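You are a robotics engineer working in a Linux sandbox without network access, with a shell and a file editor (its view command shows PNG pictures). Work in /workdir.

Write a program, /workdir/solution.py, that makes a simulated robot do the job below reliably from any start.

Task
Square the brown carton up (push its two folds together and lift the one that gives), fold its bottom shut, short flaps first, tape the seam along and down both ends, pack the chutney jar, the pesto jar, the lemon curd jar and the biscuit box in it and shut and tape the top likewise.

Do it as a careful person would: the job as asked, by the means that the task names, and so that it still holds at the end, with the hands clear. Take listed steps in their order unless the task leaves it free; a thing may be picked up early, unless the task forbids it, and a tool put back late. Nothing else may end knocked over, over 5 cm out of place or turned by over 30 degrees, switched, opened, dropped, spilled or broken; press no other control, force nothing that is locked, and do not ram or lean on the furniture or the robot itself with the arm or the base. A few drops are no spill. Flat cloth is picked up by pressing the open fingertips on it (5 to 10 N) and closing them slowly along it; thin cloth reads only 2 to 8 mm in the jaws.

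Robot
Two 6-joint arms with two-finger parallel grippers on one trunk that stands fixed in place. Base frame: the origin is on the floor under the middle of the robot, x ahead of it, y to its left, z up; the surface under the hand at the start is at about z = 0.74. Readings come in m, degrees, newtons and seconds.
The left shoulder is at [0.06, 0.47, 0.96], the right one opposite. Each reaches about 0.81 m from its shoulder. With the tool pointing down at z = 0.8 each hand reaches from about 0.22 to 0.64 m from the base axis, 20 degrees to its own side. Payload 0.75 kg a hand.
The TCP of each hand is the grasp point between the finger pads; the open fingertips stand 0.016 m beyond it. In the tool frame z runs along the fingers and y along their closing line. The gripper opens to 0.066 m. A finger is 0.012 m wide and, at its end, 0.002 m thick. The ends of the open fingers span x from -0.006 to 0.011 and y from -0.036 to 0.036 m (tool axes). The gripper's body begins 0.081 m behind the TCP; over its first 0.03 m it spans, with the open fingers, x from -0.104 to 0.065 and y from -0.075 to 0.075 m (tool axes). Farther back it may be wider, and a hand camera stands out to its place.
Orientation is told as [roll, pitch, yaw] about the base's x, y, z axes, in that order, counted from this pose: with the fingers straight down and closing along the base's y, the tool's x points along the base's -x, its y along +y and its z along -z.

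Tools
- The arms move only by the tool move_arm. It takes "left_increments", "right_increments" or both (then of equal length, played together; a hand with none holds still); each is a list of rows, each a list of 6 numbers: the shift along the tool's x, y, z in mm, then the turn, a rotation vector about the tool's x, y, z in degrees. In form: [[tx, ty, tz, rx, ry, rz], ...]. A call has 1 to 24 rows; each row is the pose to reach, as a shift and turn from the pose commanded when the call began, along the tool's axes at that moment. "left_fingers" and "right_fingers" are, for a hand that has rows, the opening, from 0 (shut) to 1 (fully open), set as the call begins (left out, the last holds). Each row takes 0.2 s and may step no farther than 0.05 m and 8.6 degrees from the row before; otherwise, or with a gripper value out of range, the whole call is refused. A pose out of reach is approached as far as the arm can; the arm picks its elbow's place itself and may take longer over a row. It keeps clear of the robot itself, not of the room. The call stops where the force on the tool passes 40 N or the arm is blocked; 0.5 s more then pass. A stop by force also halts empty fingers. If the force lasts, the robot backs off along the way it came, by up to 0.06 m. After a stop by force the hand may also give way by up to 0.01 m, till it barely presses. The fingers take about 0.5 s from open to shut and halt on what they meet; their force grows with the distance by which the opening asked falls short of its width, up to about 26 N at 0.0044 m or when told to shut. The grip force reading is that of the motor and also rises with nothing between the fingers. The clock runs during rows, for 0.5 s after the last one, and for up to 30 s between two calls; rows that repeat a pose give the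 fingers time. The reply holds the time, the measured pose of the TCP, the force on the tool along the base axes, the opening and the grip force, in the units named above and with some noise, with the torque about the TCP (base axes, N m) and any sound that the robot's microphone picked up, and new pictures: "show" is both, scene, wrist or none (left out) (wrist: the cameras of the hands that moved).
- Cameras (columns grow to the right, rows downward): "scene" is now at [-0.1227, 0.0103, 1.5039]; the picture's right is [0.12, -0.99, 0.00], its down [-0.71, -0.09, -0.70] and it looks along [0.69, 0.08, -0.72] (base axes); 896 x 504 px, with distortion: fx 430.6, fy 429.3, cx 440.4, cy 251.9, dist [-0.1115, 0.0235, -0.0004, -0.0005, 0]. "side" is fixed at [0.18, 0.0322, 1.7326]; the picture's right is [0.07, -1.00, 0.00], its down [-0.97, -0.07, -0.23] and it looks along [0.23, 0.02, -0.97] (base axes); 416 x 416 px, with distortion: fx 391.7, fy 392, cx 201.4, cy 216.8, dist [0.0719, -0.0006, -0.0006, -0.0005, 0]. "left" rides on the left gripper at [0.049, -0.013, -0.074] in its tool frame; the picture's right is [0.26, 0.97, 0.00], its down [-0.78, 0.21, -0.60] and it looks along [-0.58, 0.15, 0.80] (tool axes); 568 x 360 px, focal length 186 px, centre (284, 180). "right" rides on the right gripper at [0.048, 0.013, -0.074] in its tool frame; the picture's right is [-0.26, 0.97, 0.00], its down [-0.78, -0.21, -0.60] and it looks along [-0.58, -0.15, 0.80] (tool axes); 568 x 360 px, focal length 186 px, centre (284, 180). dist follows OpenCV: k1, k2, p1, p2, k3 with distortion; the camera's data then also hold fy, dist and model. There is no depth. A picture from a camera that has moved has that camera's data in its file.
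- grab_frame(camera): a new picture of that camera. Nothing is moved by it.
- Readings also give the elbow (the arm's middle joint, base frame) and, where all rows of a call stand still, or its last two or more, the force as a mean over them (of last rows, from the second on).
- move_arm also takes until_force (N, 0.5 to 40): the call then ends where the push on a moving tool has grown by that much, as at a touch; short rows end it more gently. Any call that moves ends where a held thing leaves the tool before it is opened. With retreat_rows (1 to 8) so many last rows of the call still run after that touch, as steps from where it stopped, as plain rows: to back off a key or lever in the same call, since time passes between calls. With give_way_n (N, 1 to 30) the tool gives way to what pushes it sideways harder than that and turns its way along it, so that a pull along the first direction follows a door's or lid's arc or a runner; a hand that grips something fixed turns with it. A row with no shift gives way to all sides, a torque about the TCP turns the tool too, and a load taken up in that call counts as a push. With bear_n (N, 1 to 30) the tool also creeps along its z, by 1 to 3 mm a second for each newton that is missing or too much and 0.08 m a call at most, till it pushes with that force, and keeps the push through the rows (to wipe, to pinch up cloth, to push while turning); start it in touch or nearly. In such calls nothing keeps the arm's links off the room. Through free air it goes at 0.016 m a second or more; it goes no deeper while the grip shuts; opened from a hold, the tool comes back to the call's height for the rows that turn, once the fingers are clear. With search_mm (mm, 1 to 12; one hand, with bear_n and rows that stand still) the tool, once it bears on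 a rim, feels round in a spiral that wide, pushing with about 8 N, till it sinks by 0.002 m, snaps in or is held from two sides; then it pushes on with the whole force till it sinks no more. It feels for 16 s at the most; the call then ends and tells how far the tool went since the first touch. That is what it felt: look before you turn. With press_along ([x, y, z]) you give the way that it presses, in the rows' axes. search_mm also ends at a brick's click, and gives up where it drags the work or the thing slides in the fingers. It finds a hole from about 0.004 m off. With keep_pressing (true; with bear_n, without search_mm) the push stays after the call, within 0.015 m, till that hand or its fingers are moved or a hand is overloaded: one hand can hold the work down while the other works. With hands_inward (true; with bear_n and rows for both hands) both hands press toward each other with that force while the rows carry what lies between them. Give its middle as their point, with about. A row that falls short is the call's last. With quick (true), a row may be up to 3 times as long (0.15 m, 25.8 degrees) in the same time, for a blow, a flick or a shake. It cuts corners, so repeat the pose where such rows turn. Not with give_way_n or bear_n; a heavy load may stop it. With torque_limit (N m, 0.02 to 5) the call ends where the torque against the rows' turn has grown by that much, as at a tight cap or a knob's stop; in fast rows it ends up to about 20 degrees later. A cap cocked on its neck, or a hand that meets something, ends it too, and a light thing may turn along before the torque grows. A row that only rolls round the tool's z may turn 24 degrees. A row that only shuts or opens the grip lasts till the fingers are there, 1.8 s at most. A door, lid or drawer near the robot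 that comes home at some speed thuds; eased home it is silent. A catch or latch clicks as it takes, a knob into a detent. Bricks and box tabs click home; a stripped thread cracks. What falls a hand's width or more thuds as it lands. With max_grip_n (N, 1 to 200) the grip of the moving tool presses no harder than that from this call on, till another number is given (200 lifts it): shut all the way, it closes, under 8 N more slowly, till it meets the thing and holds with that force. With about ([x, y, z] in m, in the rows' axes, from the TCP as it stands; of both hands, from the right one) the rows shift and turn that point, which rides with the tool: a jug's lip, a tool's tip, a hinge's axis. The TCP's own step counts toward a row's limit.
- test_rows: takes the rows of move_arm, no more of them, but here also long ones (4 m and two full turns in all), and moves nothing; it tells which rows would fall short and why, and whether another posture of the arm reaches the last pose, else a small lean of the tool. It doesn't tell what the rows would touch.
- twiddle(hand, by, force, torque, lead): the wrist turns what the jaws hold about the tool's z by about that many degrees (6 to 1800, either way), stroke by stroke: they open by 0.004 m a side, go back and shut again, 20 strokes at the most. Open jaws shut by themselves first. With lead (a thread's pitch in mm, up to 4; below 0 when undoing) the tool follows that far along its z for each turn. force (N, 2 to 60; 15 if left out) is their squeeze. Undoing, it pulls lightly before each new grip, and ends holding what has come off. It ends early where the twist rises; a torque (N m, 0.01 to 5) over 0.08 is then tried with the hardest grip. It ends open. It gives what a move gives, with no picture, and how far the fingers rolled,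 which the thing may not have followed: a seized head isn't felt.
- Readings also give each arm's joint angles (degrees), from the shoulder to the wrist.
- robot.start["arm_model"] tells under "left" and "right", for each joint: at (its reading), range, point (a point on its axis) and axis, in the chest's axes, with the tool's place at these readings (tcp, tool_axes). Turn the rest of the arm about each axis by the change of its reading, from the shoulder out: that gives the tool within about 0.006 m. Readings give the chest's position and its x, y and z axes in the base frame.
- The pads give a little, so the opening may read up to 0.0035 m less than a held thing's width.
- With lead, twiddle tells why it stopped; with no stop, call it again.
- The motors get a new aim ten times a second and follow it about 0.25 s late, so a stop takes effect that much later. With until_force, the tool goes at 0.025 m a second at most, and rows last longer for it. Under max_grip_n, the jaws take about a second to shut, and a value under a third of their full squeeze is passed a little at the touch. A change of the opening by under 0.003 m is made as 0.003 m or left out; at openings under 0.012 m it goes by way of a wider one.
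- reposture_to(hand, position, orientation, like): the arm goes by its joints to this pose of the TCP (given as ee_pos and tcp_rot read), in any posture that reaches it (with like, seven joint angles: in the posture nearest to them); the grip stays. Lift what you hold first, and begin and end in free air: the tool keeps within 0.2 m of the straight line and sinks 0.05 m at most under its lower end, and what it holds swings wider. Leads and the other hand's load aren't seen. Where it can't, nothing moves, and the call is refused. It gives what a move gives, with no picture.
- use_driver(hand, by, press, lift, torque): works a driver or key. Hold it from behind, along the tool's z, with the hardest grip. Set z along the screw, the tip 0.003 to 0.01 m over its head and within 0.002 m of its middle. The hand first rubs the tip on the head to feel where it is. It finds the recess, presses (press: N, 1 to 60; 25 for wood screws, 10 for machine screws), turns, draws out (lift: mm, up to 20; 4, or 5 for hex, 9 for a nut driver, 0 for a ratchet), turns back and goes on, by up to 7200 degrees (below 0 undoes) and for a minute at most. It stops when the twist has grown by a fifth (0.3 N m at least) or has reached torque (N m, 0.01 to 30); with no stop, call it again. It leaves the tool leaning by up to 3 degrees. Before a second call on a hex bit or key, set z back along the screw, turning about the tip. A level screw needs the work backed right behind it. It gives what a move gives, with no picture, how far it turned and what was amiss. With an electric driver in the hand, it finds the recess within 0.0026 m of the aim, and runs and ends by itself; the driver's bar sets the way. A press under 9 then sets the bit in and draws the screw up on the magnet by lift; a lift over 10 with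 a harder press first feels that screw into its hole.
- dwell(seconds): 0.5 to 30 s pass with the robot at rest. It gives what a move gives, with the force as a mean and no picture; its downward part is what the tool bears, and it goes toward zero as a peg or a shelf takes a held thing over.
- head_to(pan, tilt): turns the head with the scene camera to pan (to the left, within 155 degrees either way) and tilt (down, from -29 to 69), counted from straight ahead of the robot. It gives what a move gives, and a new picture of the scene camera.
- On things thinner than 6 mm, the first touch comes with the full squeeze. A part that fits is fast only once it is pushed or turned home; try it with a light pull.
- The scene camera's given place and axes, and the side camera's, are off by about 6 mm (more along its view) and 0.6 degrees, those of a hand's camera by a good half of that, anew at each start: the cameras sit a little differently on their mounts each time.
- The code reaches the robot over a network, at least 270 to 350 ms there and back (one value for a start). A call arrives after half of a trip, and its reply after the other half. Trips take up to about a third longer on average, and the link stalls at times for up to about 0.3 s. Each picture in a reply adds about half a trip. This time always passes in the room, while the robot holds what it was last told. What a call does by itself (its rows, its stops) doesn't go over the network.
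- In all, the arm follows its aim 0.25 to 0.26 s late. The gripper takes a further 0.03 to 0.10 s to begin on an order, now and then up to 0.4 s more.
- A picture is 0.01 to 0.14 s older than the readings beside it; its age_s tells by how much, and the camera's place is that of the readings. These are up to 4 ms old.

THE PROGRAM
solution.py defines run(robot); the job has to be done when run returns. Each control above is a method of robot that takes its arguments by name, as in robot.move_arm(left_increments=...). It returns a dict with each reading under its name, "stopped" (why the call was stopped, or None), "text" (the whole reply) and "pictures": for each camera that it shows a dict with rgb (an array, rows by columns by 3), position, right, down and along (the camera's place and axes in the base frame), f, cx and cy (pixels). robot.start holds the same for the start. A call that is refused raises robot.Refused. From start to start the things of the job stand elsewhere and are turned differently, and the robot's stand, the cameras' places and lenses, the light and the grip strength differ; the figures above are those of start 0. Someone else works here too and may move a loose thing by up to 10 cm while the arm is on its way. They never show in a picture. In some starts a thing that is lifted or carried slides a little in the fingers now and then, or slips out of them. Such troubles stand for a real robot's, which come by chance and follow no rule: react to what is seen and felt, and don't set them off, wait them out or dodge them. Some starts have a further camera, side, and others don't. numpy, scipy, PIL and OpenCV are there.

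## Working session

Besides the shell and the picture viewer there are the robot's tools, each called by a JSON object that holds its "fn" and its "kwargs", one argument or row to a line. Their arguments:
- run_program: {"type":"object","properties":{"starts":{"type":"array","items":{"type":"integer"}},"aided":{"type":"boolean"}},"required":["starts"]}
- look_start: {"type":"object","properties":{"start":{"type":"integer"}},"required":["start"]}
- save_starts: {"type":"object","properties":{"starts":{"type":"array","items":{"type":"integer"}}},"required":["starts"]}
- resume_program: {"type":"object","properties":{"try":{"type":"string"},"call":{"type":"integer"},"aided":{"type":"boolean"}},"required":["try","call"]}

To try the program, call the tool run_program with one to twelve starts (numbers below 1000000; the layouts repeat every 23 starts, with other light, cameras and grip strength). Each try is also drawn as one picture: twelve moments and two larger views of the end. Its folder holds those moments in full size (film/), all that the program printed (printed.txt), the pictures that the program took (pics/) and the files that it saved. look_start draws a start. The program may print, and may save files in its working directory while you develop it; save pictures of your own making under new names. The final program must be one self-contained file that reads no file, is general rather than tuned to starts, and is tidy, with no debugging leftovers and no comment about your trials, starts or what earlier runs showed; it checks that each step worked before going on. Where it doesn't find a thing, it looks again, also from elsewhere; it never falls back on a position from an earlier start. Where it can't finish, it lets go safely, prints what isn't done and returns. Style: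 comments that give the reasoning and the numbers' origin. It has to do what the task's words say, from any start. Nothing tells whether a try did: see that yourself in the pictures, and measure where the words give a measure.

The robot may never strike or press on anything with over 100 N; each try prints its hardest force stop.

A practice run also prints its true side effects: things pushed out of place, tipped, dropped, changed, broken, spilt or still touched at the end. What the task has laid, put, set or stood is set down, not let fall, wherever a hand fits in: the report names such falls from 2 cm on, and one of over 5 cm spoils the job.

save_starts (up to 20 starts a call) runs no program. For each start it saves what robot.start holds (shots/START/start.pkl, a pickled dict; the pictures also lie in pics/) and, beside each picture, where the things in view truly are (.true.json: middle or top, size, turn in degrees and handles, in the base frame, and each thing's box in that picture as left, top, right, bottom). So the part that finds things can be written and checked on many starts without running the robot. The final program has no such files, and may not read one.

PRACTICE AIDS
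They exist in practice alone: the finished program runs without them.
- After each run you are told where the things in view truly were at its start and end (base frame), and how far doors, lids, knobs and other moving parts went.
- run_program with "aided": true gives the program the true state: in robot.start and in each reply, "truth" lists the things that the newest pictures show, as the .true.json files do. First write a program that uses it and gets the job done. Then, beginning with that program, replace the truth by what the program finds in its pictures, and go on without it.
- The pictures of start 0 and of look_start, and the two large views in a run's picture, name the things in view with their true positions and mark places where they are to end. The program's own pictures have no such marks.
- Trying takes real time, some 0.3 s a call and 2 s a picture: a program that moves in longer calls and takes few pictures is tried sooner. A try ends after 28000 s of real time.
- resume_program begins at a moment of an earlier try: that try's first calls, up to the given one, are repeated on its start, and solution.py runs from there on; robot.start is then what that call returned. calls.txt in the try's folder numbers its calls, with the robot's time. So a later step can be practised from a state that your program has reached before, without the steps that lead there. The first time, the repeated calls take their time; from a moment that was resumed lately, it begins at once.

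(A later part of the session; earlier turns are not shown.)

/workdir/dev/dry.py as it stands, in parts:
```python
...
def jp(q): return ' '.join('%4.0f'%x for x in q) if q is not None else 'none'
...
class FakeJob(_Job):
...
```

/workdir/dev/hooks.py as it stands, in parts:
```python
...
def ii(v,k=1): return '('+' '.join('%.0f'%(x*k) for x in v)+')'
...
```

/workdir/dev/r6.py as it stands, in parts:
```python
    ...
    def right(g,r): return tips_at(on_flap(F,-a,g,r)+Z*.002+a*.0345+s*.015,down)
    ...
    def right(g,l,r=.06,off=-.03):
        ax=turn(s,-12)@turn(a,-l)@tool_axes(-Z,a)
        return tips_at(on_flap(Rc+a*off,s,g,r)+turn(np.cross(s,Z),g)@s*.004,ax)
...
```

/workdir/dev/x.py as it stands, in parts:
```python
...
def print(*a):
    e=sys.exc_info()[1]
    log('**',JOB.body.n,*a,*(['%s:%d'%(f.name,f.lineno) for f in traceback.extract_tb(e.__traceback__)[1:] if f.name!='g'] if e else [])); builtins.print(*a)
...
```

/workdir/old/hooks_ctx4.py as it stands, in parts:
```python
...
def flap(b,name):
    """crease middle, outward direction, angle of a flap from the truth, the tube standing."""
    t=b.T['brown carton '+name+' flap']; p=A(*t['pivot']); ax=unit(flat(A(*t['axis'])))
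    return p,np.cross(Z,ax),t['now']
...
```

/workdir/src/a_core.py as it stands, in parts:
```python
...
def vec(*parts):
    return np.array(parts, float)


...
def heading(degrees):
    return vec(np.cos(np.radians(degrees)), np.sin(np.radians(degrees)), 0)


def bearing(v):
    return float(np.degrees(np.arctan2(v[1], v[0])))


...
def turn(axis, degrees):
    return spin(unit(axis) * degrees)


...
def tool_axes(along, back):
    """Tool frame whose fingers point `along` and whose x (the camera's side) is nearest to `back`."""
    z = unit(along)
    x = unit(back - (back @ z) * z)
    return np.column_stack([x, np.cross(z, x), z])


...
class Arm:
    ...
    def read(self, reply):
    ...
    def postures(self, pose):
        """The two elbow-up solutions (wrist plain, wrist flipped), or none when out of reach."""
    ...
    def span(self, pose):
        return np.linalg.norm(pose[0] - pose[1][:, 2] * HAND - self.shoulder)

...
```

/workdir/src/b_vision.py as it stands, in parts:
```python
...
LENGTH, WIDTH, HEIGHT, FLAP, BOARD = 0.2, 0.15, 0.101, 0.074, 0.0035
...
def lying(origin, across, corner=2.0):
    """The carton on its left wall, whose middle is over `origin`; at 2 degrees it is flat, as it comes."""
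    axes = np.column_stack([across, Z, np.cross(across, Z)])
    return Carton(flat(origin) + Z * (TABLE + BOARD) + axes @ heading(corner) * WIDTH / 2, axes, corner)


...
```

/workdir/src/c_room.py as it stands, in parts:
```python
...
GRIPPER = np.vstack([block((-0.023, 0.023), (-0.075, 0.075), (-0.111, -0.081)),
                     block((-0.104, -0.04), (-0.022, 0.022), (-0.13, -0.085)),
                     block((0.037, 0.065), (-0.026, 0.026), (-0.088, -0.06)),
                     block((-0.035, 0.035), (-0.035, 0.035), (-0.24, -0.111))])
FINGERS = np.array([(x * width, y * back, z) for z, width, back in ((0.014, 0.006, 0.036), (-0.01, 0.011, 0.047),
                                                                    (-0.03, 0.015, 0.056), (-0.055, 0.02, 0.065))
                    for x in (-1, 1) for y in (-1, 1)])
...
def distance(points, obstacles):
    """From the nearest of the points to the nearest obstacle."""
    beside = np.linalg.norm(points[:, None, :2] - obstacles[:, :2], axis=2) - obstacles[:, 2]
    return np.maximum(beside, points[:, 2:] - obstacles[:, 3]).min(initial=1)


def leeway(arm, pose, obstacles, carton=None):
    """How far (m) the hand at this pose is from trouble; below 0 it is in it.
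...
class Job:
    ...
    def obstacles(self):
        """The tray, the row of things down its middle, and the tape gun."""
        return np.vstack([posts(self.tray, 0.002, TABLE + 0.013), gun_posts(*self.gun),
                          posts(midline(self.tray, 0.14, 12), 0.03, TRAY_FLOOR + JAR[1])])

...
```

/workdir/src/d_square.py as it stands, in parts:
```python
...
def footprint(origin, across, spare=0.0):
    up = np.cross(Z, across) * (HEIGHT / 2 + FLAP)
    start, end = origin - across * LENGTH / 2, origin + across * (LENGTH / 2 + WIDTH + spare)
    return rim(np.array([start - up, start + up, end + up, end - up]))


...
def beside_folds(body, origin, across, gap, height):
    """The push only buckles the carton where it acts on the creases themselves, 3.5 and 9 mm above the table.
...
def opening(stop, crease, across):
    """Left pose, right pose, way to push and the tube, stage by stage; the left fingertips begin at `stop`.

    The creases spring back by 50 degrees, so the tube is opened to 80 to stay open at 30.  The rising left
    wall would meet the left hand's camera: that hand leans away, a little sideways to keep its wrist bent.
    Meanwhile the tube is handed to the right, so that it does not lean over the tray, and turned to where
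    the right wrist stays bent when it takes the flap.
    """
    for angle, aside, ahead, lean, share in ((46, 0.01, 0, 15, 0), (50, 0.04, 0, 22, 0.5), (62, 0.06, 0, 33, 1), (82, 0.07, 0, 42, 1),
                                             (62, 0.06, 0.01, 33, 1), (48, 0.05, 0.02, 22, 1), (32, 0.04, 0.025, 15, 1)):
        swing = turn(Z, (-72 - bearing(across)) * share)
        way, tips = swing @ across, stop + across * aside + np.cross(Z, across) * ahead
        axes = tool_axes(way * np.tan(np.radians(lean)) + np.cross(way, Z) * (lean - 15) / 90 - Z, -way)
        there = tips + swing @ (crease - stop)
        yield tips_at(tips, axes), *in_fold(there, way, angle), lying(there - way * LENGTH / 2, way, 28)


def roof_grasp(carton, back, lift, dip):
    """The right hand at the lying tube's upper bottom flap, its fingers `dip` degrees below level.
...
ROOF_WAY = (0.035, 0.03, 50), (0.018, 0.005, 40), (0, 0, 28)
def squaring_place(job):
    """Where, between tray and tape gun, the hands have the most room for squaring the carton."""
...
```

View /workdir/v/m.png

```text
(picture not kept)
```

```bash
cd /workdir && for r in 103 111; do grep -H "fold_left_flap:" runs/${r}_*/log.txt | grep " T " | sed -E 's/runs.//; s/.log.txt//; s/fold_left_flap://; s/tilt 0 //; s/ \| d.* u/ E/; s/sh\([0-9 ]*\) //' | awk 'NR%2==0' | cut -c1-130; done
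```

```text
103_start10:#292 1537 T (394 -132 866) yaw 154 c87 u(97 98 -4 44) E(-7 -10 -0 8)
103_start10:#408 1537 T (385 -145 866) yaw 154 c88 u(90 90 90 90) E(0 -14 -5 -43)
103_start24:#208 1524 T (366 -75 866) yaw 160 c87 u(95 95 -4 -7) E(-5 -5 13 -1)
103_start24:#251 1524 T (343 -136 866) yaw 161 c87 u(97 97 -4 20) E(-8 -8 0 -0)
103_start24:#363 1524 T (345 -146 866) yaw 162 c87 u(90 90 90 90) E(-2 -12 -5 -4)
103_start24:#442 1524 T (344 -149 866) yaw 162 c87 u(90 90 90 90) E(0 -7 -1 -4)
103_start27:#930 1524 T (357 -95 866) yaw 159 c88 u(97 97 -3 -11) E(-7 -7 4 -1)
103_start27:#1224 1524 T (344 -58 792) yaw 158 c92 u(99 99 -23 -22) E(-9 -10 -0 -0)
103_start29:#216 1524 T (400 -61 866) yaw 154 c88 u(96 97 -4 -7) E(-6 -8 0 -0)
103_start29:#301 1524 T (391 -53 866) yaw 156 c88 u(89 89 53 53) E(-9 -7 1 0)
103_start29:#369 1524 T (389 -62 866) yaw 156 c87 u(90 90 82 83) E(-10 -7 8 2)
103_start29:#385 1524 T (438 -15 866) yaw 152 c88 u(89 89 53 59) l(0 -1 1 6) E(-41 -36 0 1)
103_start3:#218 1524 T (351 -81 866) yaw 154 c87 u(95 95 -4 -7) E(-5 -6 -0 0)
103_start3:#331 1524 T (351 -83 866) yaw 154 c87 u(90 90 90 90) E(0 -9 -0 -2)
103_start3:#625 1524 T (337 -55 792) yaw 158 c93 u(97 98 -23 -22) E(-7 -7 0 -2)
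103_start3:#739 1524 T (337 -57 792) yaw 159 c93 u(90 90 90 90) E(0 -11 -6 -0)
103_start31:#251 1524 T (352 -82 866) yaw 155 c88 u(97 97 -3 -9) E(-7 -9 -0 -0)
103_start31:#353 1524 T (360 -96 866) yaw 158 c87 u(90 90 90 90) E(0 -11 -0 -4)
103_start31:#419 1524 T (360 -97 866) yaw 158 c87 u(90 90 90 90) E(0 -13 -0 -3)
103_start31:#485 1524 T (358 -94 866) yaw 157 c87 u(90 90 90 90) E(0 -12 -0 -2)
103_start5:#233 1524 T (355 -88 866) yaw 158 c87 u(93 94 -3 -8) E(-3 -5 5 -1)
103_start5:#344 1524 T (354 -91 866) yaw 158 c87 u(90 90 90 90) E(0 -10 -5 -6)
103_start5:#422 1524 T (354 -95 866) yaw 159 c87 u(90 90 90 90) E(0 -11 -5 -6)
103_start5:#533 1524 T (358 -102 866) yaw 162 c87 u(90 90 90 90) E(0 -13 -5 -6)
111_start47:#234 1554 T (347 -81 866) yaw 152 c87 u(98 97 -4 57) l(1 -1 5 -0) E(-8 -13 1 8)
111_start48:#243 1554 T (375 -78 866) yaw 158 c87 u(96 98 -2 54) E(-6 -8 1 9)
111_start48:#349 1554 T (358 -76 866) yaw 158 c88 u(89 89 52 70) E(-21 -11 -10 -13)
111_start48:#406 1554 T (345 -76 866) yaw 160 c88 u(89 89 53 68) E(-24 -12 7 1)
111_start48:#463 1554 T (333 -76 866) yaw 162 c88 u(89 89 53 69) E(-9 -12 5 0)
111_start49:#261 1554 T (362 -77 866) yaw 158 c87 u(96 97 -3 54) E(-6 0 7 13)
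111_start49:#601 1554 T (337 -55 792) yaw 158 c93 u(98 98 -22 65) E(-8 -11 1 -1)
111_start52:#226 1554 T (373 -51 866) yaw 154 c87 u(97 97 -4 62) E(-7 -11 1 3)
111_start52:#592 1554 T (361 -36 792) yaw 157 c93 u(98 98 -22 67) E(-8 -12 1 -3)
111_start52:#676 1554 T (362 -37 792) yaw 158 c93 u(89 89 53 72) E(-8 -11 0 0)
111_start52:#759 1554 T (362 -38 792) yaw 158 c93 u(89 89 53 73) E(-9 -12 0 -0)
111_start52:#877 1554 T (340 -42 792) yaw 151 c92 u(89 89 53 61) E(-6 -14 1 0)
111_start53:#227 1554 T (375 -63 866) yaw 153 c87 u(99 100 -4 59) E(-9 -15 1 6)
111_start53:#594 1554 T (358 -37 792) yaw 157 c93 u(100 101 -23 63) E(-10 -15 0 1)
111_start62:#243 1554 T (396 -73 866) yaw 157 c87 u(96 96 -4 38) l(1 -1 5 -2) E(-6 -5 13 26)
111_start62:#316 1554 T (383 -141 866) yaw 163 c89 u(98 100 -4 65) l(-1 -0 10 -5) E(-4 -12 0 -1)
111_start67:#244 1554 x3 T (370 -82 866) yaw 159 c87 u(98 99 -4 46) E(-8 -8 12 21)
111_start67:#670 1554 T (349 -53 792) yaw 158 c92 u(100 100 -26 65) E(-10 -12 1 -1)
```

```bash
cd /workdir && for x in "111_start67 244" "111_start48 243" "111_start47 234" "111_start52 226" "111_start62 316" "111_start67 670"; do set -- $x; echo "-- $1"; ./TR $1 $(($2-6)) $(($2+4)) | grep fold_left | cut -d' ' -f1,3- | tr '\n' ';' ; echo; grep -E "^#($(($2-13))|$(($2-12))|$(($2-14))|$2) " runs/$1/log.txt | cut -c1-120; done
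```

```text
-- 111_start67
238 l(389 -37 969) lag(-3 -3 -1) F(-7 12 6);239 l(385 -46 963) lag(-3 -3 -1) F(-7 10 6);240 l(383 -52 959) lag(-4 -4 -5) F(-8 14 9);241 l(386 -54 958) lag(-8 -7 -12) F(-9 16 14);245 r(360 -106 1015) lag(-3 1 -2) F(-0 1 -3);246 l(382 -63 945) lag(-6 -3 -10) F(1 2 2);247 l(380 -67 925) lag(-5 -2 -7) F(-6 6 6);248 l(380 -67 920) lag(-5 -1 -9) F(-6 7 12);
#244 fold_left_flap:1554 sh(63 76 27) x3 T (370 -82 866) yaw 159 tilt 0 c87 u(98 99 -4 46) | d(3 -3 -3) r(1 -0 2) c-2 u(
-- 111_start48
237 l(399 -19 977) lag(-1 1 -1) F(-6 9 2);238 l(396 -26 975) lag(-2 -1 -2) F(-8 10 4);239 l(392 -37 970) lag(-2 0 -1) F(-8 11 4);240 l(389 -45 964) lag(-2 0 -2) F(-6 7 5);241 l(386 -52 957) lag(-2 0 -2) F(-6 9 7);242 l(389 -54 954) lag(-7 -3 -8) F(-3 10 10);244 r(362 -104 1015) lag(-0 -1 -2) F(-0 0 -4);245 l(387 -60 944) lag(-6 -2 -9) F(1 1 3);246 l(386 -64 926) lag(-6 -0 -7) F(-6 7 5);247 l(386 -65 918) lag(-6 -0 -6) F(-5 6 12);
#230 fold_left_flap:1541 sh(92) T (375 -75 866) yaw 158 tilt 0 c87 u(94 94 -2 -10) | d(-1 -3 -2) r(-0 0 -0) c-0 u(-4 -5 
#243 fold_left_flap:1554 sh(91) T (375 -78 866) yaw 158 tilt 0 c87 u(96 98 -2 54) | d(-1 -2 -2) r(0 0 -0) c0 u(-6 -8 1 9
-- 111_start47
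228 l(377 -17 972) lag(1 -1 3) F(-7 11 1);229 l(376 -24 970) lag(-3 -3 1) F(-7 11 3);230 l(373 -33 968) lag(-5 -4 -1) F(-7 11 5);231 l(368 -43 962) lag(-3 -2 -1) F(-6 11 5);232 l(364 -50 954) lag(-3 -1 -2) F(-6 8 6);233 l(363 -54 949) lag(-4 -2 -5) F(-8 12 10);235 r(331 -109 1011) lag(0 -0 1) F(1 1 -5);236 l(362 -59 941) lag(-4 -2 -7) F(-1 3 3);237 l(360 -62 923) lag(-4 -2 -6) F(-2 4 4);238 l(358 -66 919) lag(-2 2 -10) F(-8 10 14);
#221 fold_left_flap:1541 sh(95) T (347 -73 866) yaw 154 tilt 0 c88 u(96 96 -4 -9) | d(2 -3 -4) r(-0 0 -0) c-0 u(-6 -8 -0
#234 fold_left_flap:1554 sh(94) T (347 -81 866) yaw 152 tilt 0 c87 u(98 97 -4 57) l(1 -1 5 -0) | d(4 -3 -4) r(0 0 -0) c0
-- 111_start52
220 l(402 3 977) lag(-1 0 -2) F(-8 10 3);221 l(400 -4 975) lag(-4 -2 -2) F(-7 10 5);222 l(397 -12 970) lag(-5 -3 -3) F(-7 10 5);223 l(392 -21 964) lag(-4 -2 -2) F(-4 7 6);224 l(388 -30 954) lag(-4 -1 -1) F(-5 7 6);225 l(388 -33 947) lag(-6 -3 -2) F(-5 9 8);227 r(356 -86 1013) lag(-2 0 -1) F(0 2 -4);228 l(384 -38 940) lag(-4 -2 -6) F(0 2 2);229 l(383 -42 927) lag(-5 -1 -9) F(-2 4 1);230 l(383 -42 920) lag(-5 -0 -9) F(-6 8 13);
#213 fold_left_flap:1541 sh(90) T (373 -49 866) yaw 154 tilt 0 c88 u(95 95 -4 -8) | d(-1 -5 -3) r(-0 0 -0) c-0 u(-5 -7 0
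#226 fold_left_flap:1554 sh(93) T (373 -51 866) yaw 154 tilt 0 c87 u(97 97 -4 62) | d(-1 -6 -3) r(0 0 -1) c0 u(-7 -11 1 
-- 111_start62
310 l(399 -80 969) lag(6 3 3) F(-8 9 1);311 l(399 -87 968) lag(3 1 1) F(-7 10 3);312 l(400 -95 965) lag(-1 -1 -1) F(-7 11 4);313 l(398 -102 960) lag(-2 -2 -2) F(-7 12 6);314 l(396 -111 952) lag(-1 -1 -3) F(-6 10 7);315 l(395 -116 942) lag(-2 -1 -0) F(-7 9 6);317 r(378 -172 1009) lag(-1 -2 -1) F(1 0 -3);318 l(393 -121 935) lag(-1 -1 -5) F(0 3 2);319 l(392 -124 918) lag(-2 -1 -4) F(-9 12 7);320 l(392 -126 918) lag(-1 1 -11) F(-5 7 12);
#303 fold_left_flap:1541 sh(92) T (383 -137 866) yaw 163 tilt 0 c91 u(97 99 -4 15) l(-1 -0 7 -4) | d(4 -1 -6) r(0 -0 0) 
#316 fold_left_flap:1554 sh(91) T (383 -141 866) yaw 163 tilt 0 c89 u(98 100 -4 65) l(-1 -0 10 -5) | d(4 -1 -7) r(0 -0 0
-- 111_start67
664 l(375 -1 900) lag(-0 1 1) F(-7 8 4);665 l(371 -9 897) lag(-1 -1 0) F(-6 9 4);666 l(368 -18 892) lag(-1 -1 1) F(-7 11 6);667 l(365 -26 885) lag(-1 -1 2) F(-5 10 6);668 l(363 -33 876) lag(-2 -1 2) F(-6 8 7);669 l(362 -37 870) lag(-3 -2 0) F(-5 8 9);671 r(334 -93 937) lag(-0 -0 0) F(1 1 -3);672 l(361 -42 861) lag(-4 -2 -2) F(-0 3 1);673 l(360 -45 846) lag(-4 -2 -3) F(0 2 1);674 l(361 -47 845) lag(-5 0 -10) F(-6 10 19);
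#657 fold_left_flap:1541 sh(92) T (349 -53 792) yaw 158 tilt 0 c92 u(99 99 -26 -25) | d(1 -6 -4) r(0 0 -0) c0 u(-9 -10 1
#670 fold_left_flap:1554 sh(95) T (349 -53 792) yaw 158 tilt 0 c92 u(100 100 -26 65) | d(2 -6 -4) r(0 0 -0) c0 u(-10 -12
```

```bash
cd /workdir && cat > /tmp/a.py <<'E'
exec(open('/workdir/dev/dry.py').read())
for l in range(23):
    j=FakeJob(l); o,ac=squaring_place(j); ob=j.obstacles()
    st=list(opening(o - ac * LENGTH / 2, o + ac * LENGTH / 2, ac)); T=st[-1][3]
    def plat(p):
        pts=p[0]+np.vstack([GRIPPER,FINGERS])@p[1].T; return np.maximum(pts[:,0]-.2,pts[:,2]-.82).min()
    print(l,'edge %.3f'%j.edge,ii(o,1000),round(bearing(ac)),'tube',ii(T.centre,1000),'leeway',ii([leeway(j.body.right,roof_grasp(T,*s),ob) for s in ROOF_WAY],1000),'plat',ii([plat(roof_grasp(T,*s)) for s in ROOF_WAY],1000),'gun',ii([distance(p[0]+np.vstack([GRIPPER,FINGERS])@p[1].T,ob) for p in [roof_grasp(T,*s) for s in ROOF_WAY]],1000))
T=lying(vec(0,0,0),heading(-77),28); T.centre=vec(.396,-.212,.779)
for s in ROOF_WAY+((0,0,32),(0,0,36),(-.005,0,32)): p=roof_grasp(T,*s); print(s,ii(p[0],1000),round(plat(p)*1000),jp(j.body.right.postures(p)[0]))
E
python3 /tmp/a.py; grep -h "lift_tube:.* T .*tilt 90" runs/1{03,11}_*/log.txt | cut -c1-90 | uniq -s5; ./TR 111_start57 128 143 | cut -c1-150
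```

```text
0 edge 0.227 (395 -50 740) -75 tube (455 -144 779) leeway (42 34 37) plat (42 34 37) gun (136 130 123)
1 edge 0.248 (380 -65 740) -85 tube (451 -161 779) leeway (40 30 37) plat (40 30 37) gun (123 121 108)
2 edge 0.251 (395 -95 740) -105 tube (486 -202 779) leeway (32 59 17) plat (62 65 47) gun (118 113 101)
3 edge 0.256 (365 -125 740) -75 tube (425 -219 779) leeway (36 15 22) plat (36 15 22) gun (237 228 218)
4 edge 0.256 (380 -95 740) -100 tube (466 -198 779) leeway (37 45 27) plat (51 45 42) gun (119 114 103)
5 edge 0.235 (395 -50 740) -60 tube (438 -144 779) leeway (40 17 31) plat (40 17 31) gun (90 72 65)
6 edge 0.306 (395 -95 740) -80 tube (461 -190 779) leeway (41 39 37) plat (47 39 37) gun (199 190 180)
7 edge 0.296 (365 -80 740) -80 tube (431 -175 779) leeway (40 15 27) plat (40 15 27) gun (123 119 110)
8 edge 0.251 (365 -110 740) -95 tube (446 -210 779) leeway (39 25 26) plat (40 25 37) gun (143 142 125)
9 edge 0.278 (380 -110 740) -60 tube (423 -204 779) leeway (34 13 20) plat (34 13 20) gun (161 158 150)
10 edge 0.286 (380 -140 740) -60 tube (423 -234 779) leeway (34 13 15) plat (34 13 20) gun (209 197 183)
11 edge 0.217 (350 -140 740) -85 tube (421 -236 779) leeway (32 11 13) plat (32 11 18) gun (175 165 150)
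12 edge 0.253 (395 -80 740) -70 tube (449 -173 779) leeway (40 28 37) plat (40 28 37) gun (121 111 103)
13 edge 0.242 (380 -110 740) -100 tube (466 -213 779) leeway (33 45 15) plat (51 45 42) gun (90 68 55)
14 edge 0.248 (365 -110 740) -100 tube (451 -213 779) leeway (37 30 21) plat (40 30 37) gun (104 81 69)
15 edge 0.293 (380 -65 740) -60 tube (423 -159 779) leeway (34 13 20) plat (34 13 20) gun (147 145 135)
16 edge 0.297 (380 -110 740) -105 tube (471 -217 779) leeway (31 50 10) plat (51 50 46) gun (94 88 77)
17 edge 0.257 (365 -95 740) -95 tube (446 -195 779) leeway (40 25 37) plat (40 25 37) gun (132 130 118)
18 edge 0.303 (395 -95 740) -75 tube (455 -189 779) leeway (42 34 37) plat (42 34 37) gun (259 246 231)
19 edge 0.240 (365 -110 740) -100 tube (451 -213 779) leeway (37 30 21) plat (40 30 37) gun (115 98 91)
20 edge 0.256 (380 -110 740) -100 tube (466 -213 779) leeway (33 45 15) plat (51 45 42) gun (112 90 77)
21 edge 0.236 (380 -80 740) -100 tube (466 -183 779) leeway (41 45 39) plat (51 45 42) gun (96 92 90)
22 edge 0.238 (350 -125 740) -95 tube (431 -225 779) leeway (39 15 19) plat (40 15 27) gun (109 84 70)
(0.035, 0.03, 50) (283 -326 846) 20   59   -3  154  -75   38   44
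(0.018, 0.005, 40) (300 -323 821) -4   59   10  159 -115   45   78
(0, 0, 28) (317 -319 816) -18   53   25  163 -143   68   95
(0, 0, 32) (317 -319 816) -9   53   20  162 -139   59   91
(0, 0, 36) (317 -319 816) -6   54   16  159 -130   51   85
(-0.005, 0, 32) (322 -317 816) -9   52   20  161 -140   59   91
#150 lift_tube:1251 sh(83) T (410 -218 779) yaw -74 tilt 90 c28 u(-0 0 0 0) | d(-3 -3 -1) 
#131 lift_tube:1251 sh(97) T (420 -152 778) yaw -77 tilt 90 c28 u(-0 0 0 0) | d(-1 -4 -1) 
#835 lift_tube:1251 sh(95) T (475 -172 784) yaw -80 tilt 90 c32 u(0 0 0 0) | d(0 3 -1) r(0
#131 lift_tube:1251 sh(88) T (421 -161 779) yaw -76 tilt 90 c28 u(-0 0 0 0) | d(-4 -0 -0) 
#132 lift_tube:1251 sh(96) T (394 -203 779) yaw -76 tilt 90 c28 u(0 0 0 0) | d(5 -0 -1) r(
#170 lift_tube:1251 sh(99) T (429 -182 780) yaw -76 tilt 90 c29 u(0 0 0 0) | d(2 1 0) r(1 
#149 lift_tube:1251 sh(98) T (416 -143 779) yaw -74 tilt 90 c28 u(0 0 0 0) | d(6 -1 -0) r(
#136 lift_tube:1265 sh(98) T (430 -154 780) yaw -77 tilt 90 c29 u(0 0 0 0) | d(-1 -3 -0) r
#155 lift_tube:1265 sh(98) T (491 -158 784) yaw -75 tilt 90 c32 u(-0 1 0 0) | d(-6 -2 -0) 
#167 lift_tube:1265 sh(97) T (399 -218 780) yaw -76 tilt 90 c29 u(-0 0 0 0) | d(4 -1 -1) r
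#129 lift_tube:1265 sh(93) T (429 -180 781) yaw -79 tilt 90 c29 u(-0 0 0 0) | d(-4 -6 -0) 
#131 lift_tube:1265 sh(85) T (414 -156 778) yaw -75 tilt 90 c27 u(0 0 0 0) | d(-3 3 -0) r(
#148 lift_tube:1265 sh(100) T (399 -212 779) yaw -77 tilt 90 c28 u(0 0 0 0) | d(-3 -0 -0) 
#174 lift_tube:1265 sh(99) T (399 -212 779) yaw -77 tilt 90 c28 u(0 0 0 0) | d(-3 -0 -0) r
#153 lift_tube:1265 sh(99) T (447 -170 783) yaw -78 tilt 90 c32 u(0 0 0 1) | d(-1 -0 -1) r
#152 lift_tube:1265 sh(97) T (466 -142 782) yaw -77 tilt 90 c31 u(0 0 0 0) | d(-2 -5 -1) r

128 pop_open:1204 r(382 -363 746) lag(-2 0 0) F(-5 -4 6)
129 pop_open:1204 r(377 -362 755) lag(3 -0 2) F(5 -10 -6)
130 pop_open:1204 r(376 -357 764) lag(3 -3 3) F(5 -15 -5)
131 pop_open:1204 r(376 -355 776) lag(4 -3 1) F(6 -16 -2)
132 pop_open:1204 r(377 -350 794) lag(2 -2 1) F(5 -9 -4)
133 pop_open:1204 r(377 -341 819) lag(1 0 2) F(5 -6 -3)
134 pop_open:1204 r(376 -321 844) lag(0 -0 2) F(0 -5 -3)
135 pop_open:1210 l(357 -3 742) lag(-2 -4 5) F(-1 2 -7)
136 pop_open:1212 l(361 -11 743) lag(-5 -6 3) F(-6 12 2) r(374 -323 848) lag(2 -4 2) F(-0 -2 -5)
137 pop_open:1212 l(363 -40 743) lag(-4 -7 4) F(-5 11 2) r(409 -342 856) lag(2 -4 1) F(-7 -2 1)
138 pop_open:1212 l(365 -60 744) lag(-4 -7 2) F(4 -2 -0) r(435 -329 874) lag(3 -5 2) F(-7 -4 1)
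139 pop_open:1212 l(365 -73 745) lag(-3 -4 1) F(0 2 4) r(421 -291 892) lag(3 -6 1) F(0 -2 -3)
140 pop_open:1212 l(371 -66 746) lag(0 -0 0) F(-5 6 0) r(446 -328 876) lag(2 -5 -1) F(-7 -4 3)
141 pop_open:1212 l(379 -57 748) lag(1 1 -2) F(-7 9 5) r(466 -346 855) lag(-0 -4 -1) F(-7 -5 4)
142 pop_open:1212 l(384 -46 748) lag(-0 1 -2) F(-7 10 5) r(477 -361 820) lag(2 -4 1) F(-7 -3 2)
143 pop_open:1213 r(479 -363 821) lag(-1 -1 1) F(-9 0 2)
```

```bash
cd /workdir && python3 - <<'E'
p='src/d_square.py'; s=open(p).read()
old=s[s.index("    for angle, aside, ahead, lean, share in"):s.index("        axes = tool_axes(way * np.tan")]
new='''    for angle, aside, lean, share in ((46, 0.01, 15, 0), (50, 0.04, 22, 0.5), (62, 0.06, 33, 1), (82, 0.07, 42, 1),
                                      (62, 0.06, 33, 1), (48, 0.05, 22, 1), (32, 0.04, 15, 1)):
        swing = turn(Z, (-72 - bearing(across)) * share)
        way, tips = swing @ across, stop + across * aside
'''
s=s.replace(old,new); open(p,'w').write(s)
E
cat > /tmp/a.py <<'E'
exec(open('/workdir/dev/dry.py').read())
for l in range(23):
    j=FakeJob(l); o,ac=squaring_place(j); ob=j.obstacles()
    st=list(opening(o - ac * LENGTH / 2, o + ac * LENGTH / 2, ac)); T=st[-1][3]; out=footprint(o,ac)
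    print(l,'edge %.3f'%j.edge,ii(o,1000),round(bearing(ac)),'tube',ii(T.centre,1000),'roof',ii([leeway(j.body.right,roof_grasp(T,*s),ob) for s in ROOF_WAY],1000),'out',ii([distance(out,ob),.64-out[:,0].max()],1000),'fold',ii([leeway(a,p,ob) for a,p in beside_folds(j.body,o,ac,.018,0).items()],1000),'L',ii([leeway(j.body.left,p,ob) for p,*_ in st[3::3]],1000),'Rspan',ii([j.body.right.span(s[1]) for s in st[2:5]],1000))
E
python3 /tmp/a.py
```

```text
0 edge 0.227 (425 -35 740) -75 tube (461 -135 779) roof (48 40 37) out (68 30) fold (29 31) L (40 64) Rspan (497 509 497)
1 edge 0.248 (380 -65 740) -85 tube (426 -163 779) roof (38 15 23) out (41 114) fold (16 21) L (21 48) Rspan (454 463 454)
2 edge 0.251 (410 -95 740) -105 tube (477 -195 779) roof (36 56 26) out (70 84) fold (22 31) L (38 27) Rspan (488 487 488)
3 edge 0.256 (380 -125 740) -80 tube (421 -224 779) roof (32 11 18) out (14 94) fold (12 67) L (25 33) Rspan (439 439 439)
4 edge 0.256 (410 -95 740) -105 tube (477 -195 779) roof (36 56 26) out (80 84) fold (34 26) L (38 27) Rspan (488 487 488)
5 edge 0.235 (410 -20 740) -65 tube (436 -124 779) roof (40 15 29) out (46 12) fold (16 10) L (17 44) Rspan (481 498 481)
6 edge 0.306 (410 -110 740) -80 tube (451 -209 779) roof (38 30 25) out (81 64) fold (27 23) L (37 30) Rspan (470 470 470)
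7 edge 0.296 (380 -80 740) -85 tube (426 -178 779) roof (38 15 23) out (50 114) fold (12 13) L (23 47) Rspan (450 457 450)
8 edge 0.251 (410 -95 740) -100 tube (472 -194 779) roof (37 51 29) out (73 90) fold (27 41) L (39 30) Rspan (485 484 485)
9 edge 0.278 (380 -140 740) -85 tube (426 -238 779) roof (36 15 9) out (94 114) fold (10 12) L (33 21) Rspan (440 437 440)
10 edge 0.286 (395 -140 740) -70 tube (426 -242 779) roof (35 15 5) out (32 43) fold (9 39) L (14 18) Rspan (445 443 445)
11 edge 0.217 (395 -140 740) -65 tube (421 -244 779) roof (32 11 5) out (5 27) fold (25 9) L (21 19) Rspan (442 441 442)
12 edge 0.253 (410 -80 740) -80 tube (451 -179 779) roof (40 30 37) out (102 64) fold (30 26) L (48 48) Rspan (475 481 475)
13 edge 0.242 (410 -95 740) -105 tube (477 -195 779) roof (36 56 26) out (42 84) fold (19 16) L (36 27) Rspan (488 487 488)
14 edge 0.248 (380 -110 740) -100 tube (442 -209 779) roof (40 21 29) out (100 120) fold (14 16) L (34 34) Rspan (454 453 454)
15 edge 0.293 (410 -65 740) -65 tube (436 -169 779) roof (40 15 29) out (21 12) fold (13 11) L (14 38) Rspan (468 479 468)
16 edge 0.297 (395 -110 740) -105 tube (462 -210 779) roof (35 41 19) out (37 99) fold (12 16) L (34 24) Rspan (472 468 472)
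17 edge 0.257 (380 -95 740) -100 tube (442 -194 779) roof (40 21 35) out (70 120) fold (23 31) L (44 43) Rspan (457 458 457)
18 edge 0.303 (410 -95 740) -75 tube (446 -195 779) roof (40 25 37) out (29 45) fold (31 47) L (34 41) Rspan (469 473 469)
19 edge 0.240 (380 -110 740) -100 tube (442 -209 779) roof (40 21 29) out (85 120) fold (19 16) L (43 34) Rspan (454 453 454)
20 edge 0.256 (395 -110 740) -105 tube (462 -210 779) roof (35 41 19) out (67 99) fold (25 22) L (37 24) Rspan (472 468 472)
21 edge 0.236 (395 -95 740) -105 tube (462 -195 779) roof (39 41 32) out (28 99) fold (45 20) L (43 34) Rspan (474 473 474)
22 edge 0.238 (380 -125 740) -105 tube (447 -225 779) roof (34 26 12) out (71 114) fold (9 11) L (34 21) Rspan (455 450 455)
```

```bash
cd /workdir && python3 - <<'E'
p='src/d_square.py'; s=open(p).read()
s=s.replace("lying(there - way * LENGTH / 2, way, 28)","lying(there - way * (LENGTH / 2 + 0.015), way, 28)")
s=s.replace("""    the right wrist stays bent when it takes the flap.
""","""    the right wrist stays bent when it takes the flap.  It trails the fingertips by some 15 mm.
"""); open(p,'w').write(s)
E
python3 /tmp/a.py | cut -c1-130; for r in 111_start47 111_start53 111_start52; do W=150 ./L $r "\*\*|== pack"; done; grep -n "take_thing\|sight_things" runs/111_start47/trace.txt | cut -d: -f2- | cut -c1-90 | tail -22
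```

```text
0 edge 0.227 (425 -35 740) -75 tube (456 -121 779) roof (43 35 37) out (68 30) fold (29 31) L (40 64) Rspan (497 509 497)
1 edge 0.248 (380 -65 740) -90 tube (427 -149 779) roof (38 15 24) out (48 136) fold (16 19) L (21 46) Rspan (457 465 457)
2 edge 0.251 (425 -95 740) -105 tube (487 -181 779) roof (37 58 33) out (66 69) fold (26 31) L (32 19) Rspan (503 500 503)
3 edge 0.256 (395 -140 740) -75 tube (426 -226 779) roof (38 15 21) out (18 60) fold (24 47) L (29 17) Rspan (448 446 448)
4 edge 0.256 (410 -95 740) -105 tube (472 -181 779) roof (41 51 39) out (80 84) fold (34 26) L (38 27) Rspan (488 487 488)
5 edge 0.235 (410 -20 740) -65 tube (431 -109 779) roof (40 15 27) out (46 12) fold (16 10) L (17 44) Rspan (481 498 481)
6 edge 0.306 (395 -125 740) -95 tube (447 -209 779) roof (39 26 27) out (98 112) fold (36 38) L (33 20) Rspan (463 459 463)
7 edge 0.296 (395 -80 740) -85 tube (437 -164 779) roof (40 15 30) out (52 99) fold (12 12) L (18 44) Rspan (464 470 464)
8 edge 0.251 (395 -110 740) -100 tube (452 -195 779) roof (40 31 36) out (63 105) fold (38 46) L (38 28) Rspan (468 466 468)
9 edge 0.278 (395 -140 740) -90 tube (442 -224 779) roof (36 21 16) out (89 120) fold (11 15) L (27 9) Rspan (458 453 458)
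10 edge 0.286 (410 -140 740) -65 tube (431 -229 779) roof (37 15 15) out (26 12) fold (12 41) L (14 10) Rspan (456 454 456)
11 edge 0.217 (395 -140 740) -65 tube (416 -229 779) roof (28 7 14) out (5 27) fold (25 9) L (21 19) Rspan (442 441 442)
12 edge 0.253 (410 -80 740) -80 tube (446 -165 779) roof (40 25 37) out (102 64) fold (30 26) L (48 48) Rspan (475 481 475)
13 edge 0.242 (410 -95 740) -105 tube (472 -181 779) roof (41 51 39) out (42 84) fold (19 16) L (36 27) Rspan (488 487 488)
14 edge 0.248 (380 -110 740) -100 tube (437 -195 779) roof (40 16 31) out (100 120) fold (14 16) L (34 34) Rspan (454 453 454)
15 edge 0.293 (410 -65 740) -65 tube (431 -154 779) roof (40 15 27) out (21 12) fold (13 11) L (14 38) Rspan (468 479 468)
16 edge 0.297 (395 -110 740) -105 tube (457 -196 779) roof (40 36 33) out (37 99) fold (12 16) L (34 24) Rspan (472 468 472)
17 edge 0.257 (395 -110 740) -105 tube (457 -196 779) roof (40 36 33) out (55 99) fold (33 22) L (37 24) Rspan (472 468 472)
18 edge 0.303 (425 -110 740) -75 tube (456 -196 779) roof (40 35 34) out (36 30) fold (37 36) L (32 25) Rspan (481 481 481)
19 edge 0.240 (380 -110 740) -100 tube (437 -195 779) roof (40 16 31) out (85 120) fold (19 16) L (43 34) Rspan (454 453 454)
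20 edge 0.256 (395 -110 740) -105 tube (457 -196 779) roof (40 36 33) out (67 99) fold (25 22) L (37 24) Rspan (472 468 472)
21 edge 0.236 (395 -95 740) -105 tube (457 -181 779) roof (44 36 37) out (28 99) fold (45 20) L (43 34) Rspan (474 473 474)
22 edge 0.238 (380 -125 740) -105 tube (442 -211 779) roof (40 21 27) out (71 114) fold (9 11) L (34 21) Rspan (455 450 455)
---- 111_start47
== pack call 418 t 774
** 511 While packing: a thing is no longer where it was. pack:2096 pack_next:2087 take_thing:1998
== pack' call 516 t 963
** 526 While packing: a thing is no longer where it was. pack:2096 pack_next:2087 take_thing:1998
== pack'' call 531 t 991
** 541 While packing: a thing is no longer where it was. pack:2096 pack_next:2087 take_thing:1998
== pack''' call 546 t 1020
** 556 While packing: a thing is no longer where it was. pack:2096 pack_next:2087 take_thing:1998
** 560 NOT DONE packing
14:41
---- 111_start53
== pack call 413 t 752
** 504 While packing: a thing is no longer where it was. pack:2096 pack_next:2087 take_thing:1998
== pack' call 509 t 929
** 730 ALL DONE
14:41
---- 111_start52
== pack call 410 t 774
** 502 While packing: a thing is no longer where it was. pack:2096 pack_next:2087 take_thing:1998
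== pack' call 507 t 959
** 645 While shutting and taping the top: stopped in row 1 (right hand): the force on the tool passed its limit at 40 N. seal:1823 lay_tape:1752 place
** 728 While shutting and taping the top: stopped in row 1 (right hand): the force on the tool passed its limit at 40 N. seal:1823 lay_tape:1752 place
** 849 While shutting and taping the top: the tape does not take. seal:1823 lay_tape:1766
** 894 While shutting and taping the top: stopped in row 2 (right hand): the force on the tool passed its limit at 40 N. seal:1823 fold_flaps:1621 fol
** 900 NOT DONE shutting and taping the top
14:41
506 take_thing:1994 l(672 215 869) lag(0 -1 0) F(-11 7 1) g65.9 q5 54
507 take_thing:1995 l(674 216 869) lag(-1 -2 0) F(-12 9 1) g65.9 q5 55
509 take_thing:1994 l(688 221 832) lag(-1 -2 1) F(-11 6 2) g65.9 q5 53
510 take_thing:1995 l(688 219 833) lag(-0 0 -1) F(16 -9 -3) g65.9 q5 52
517 sight_things:1958 l(473 255 1000) lag(-0 -1 -0) F(-7 3 -2) g65.9 q5 75
519 sight_things:1958 l(496 194 1000) lag(1 0 -0) F(-9 7 -4) g65.9 q5 83
521 take_thing:1994 l(672 214 869) lag(1 -0 0) F(-10 6 1) g65.9 q5 55
522 take_thing:1995 l(673 214 869) lag(-0 0 1) F(-9 5 1) g65.9 q5 55
524 take_thing:1994 l(687 221 831) lag(-0 -2 1) F(-12 7 2) g65.9 q5 52
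525 take_thing:1995 l(687 219 832) lag(-1 -0 1) F(-8 4 2) g65.9 q5 52
532 sight_things:1958 l(473 254 999) lag(0 0 1) F(-8 4 -3) g65.9 q5 75
534 sight_things:1958 l(498 194 1000) lag(-0 0 0) F(-7 5 -4) g65.9 q5 83
536 take_thing:1994 l(672 215 868) lag(0 -1 1) F(-11 6 1) g65.9 q5 54
537 take_thing:1995 l(675 214 872) lag(-2 -0 -2) F(-2 1 1) g65.9 q5 54
539 take_thing:1994 l(690 221 832) lag(-2 -1 0) F(-12 7 1) g65.9 q5 52
540 take_thing:1995 l(688 220 832) lag(-1 -0 0) F(-5 3 1) g65.9 q5 52
547 sight_things:1958 l(472 254 999) lag(1 0 1) F(-7 4 -2) g65.9 q5 76
549 sight_things:1958 l(496 194 999) lag(1 0 1) F(-9 6 -4) g65.9 q5 83
551 take_thing:1994 l(672 215 869) lag(1 -1 0) F(-11 6 1) g65.9 q5 55
552 take_thing:1995 l(674 213 869) lag(-2 1 1) F(6 -3 1) g65.9 q5 54
554 take_thing:1994 l(689 220 833) lag(-2 -1 -1) F(-8 4 2) g65.9 q5 52
555 take_thing:1995 l(687 219 833) lag(-0 0 -1) F(-6 4 2) g65.9 q5 52
```

```bash
cd /workdir && SC=1.7 COLS=3 python3 dev/pic.py 111_start47:508,511,526 111_start53:501,504,519 ; cat dev/view.py
```

```text
(1734, 732)
"""exec'd: getview(run, file) with that run's calibration"""
exec(open('/workdir/dev/dry.py').read())
import json
_v=open('/workdir/dev/vis.py').read(); exec(_v[_v.index('def loadpic'):_v.index('def true_carton')]); exec(_v[_v.index('def draw'):_v.index('def campose')])
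MOUNT={'left':(A(.049,-.013,-.074),np.column_stack([(.26,.97,0),(-.78,.21,-.6),(-.58,.15,.8)])),'right':(A(.048,.013,-.074),np.column_stack([(-.26,.97,0),(-.78,-.21,-.6),(-.58,-.15,.8)]))}
def state(run,tag=None):
    h=pickle.load(open('/workdir/runs/%s/hist.pkl'%run,'rb')); return pickle.loads(h[tag or list(h)[-1]])
def picfile(run,n):
    d='/workdir/runs/'+run
    ns=[int(l.split()[0]) for l in open(d+'/calls.txt') if re.match(r'\s*\d+',l) and ('grab_frame' in l or 'head_to' in l)]
    fs=[f for f in sorted(glob.glob(d+'/pics/*.png'),key=lambda f:int(os.path.basename(f).split('_')[0])) if not os.path.basename(f).startswith('000')]
    return min(zip(ns[::-1],fs[::-1]),key=lambda p:abs(p[0]-n-.4))[1]
def getview(run,f,st=None):
    st=st or state(run)
    if isinstance(f,int): f=picfile(run,f)
    elif '/' not in f: f='/workdir/runs/%s/pics/%s.png'%(run,f)
    cam=f[:-4].split('_')[-1]; pic=loadpic(f); arm=None
    if cam!='scene':
        arm=Arm(cam); m,M=MOUNT[cam]; R=Rotation.from_matrix(np.column_stack([pic['right'],pic['down'],pic['along']])@np.linalg.inv(M)).as_matrix()
        arm.told=A(*pic['position'])-R@m,R; q=arm.postures(arm.told); arm.told_joints=q[0] if q else arm.postures(arm.within_reach(arm.told))[0]
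        arm.offsets=st['errors'][cam][6:]; arm.pose=arm.corrected(arm.told,arm.told_joints,arm.offsets)
    v=View(pic,cam,arm); v.pose=v.corrected(st['errors'][cam]); return v
```

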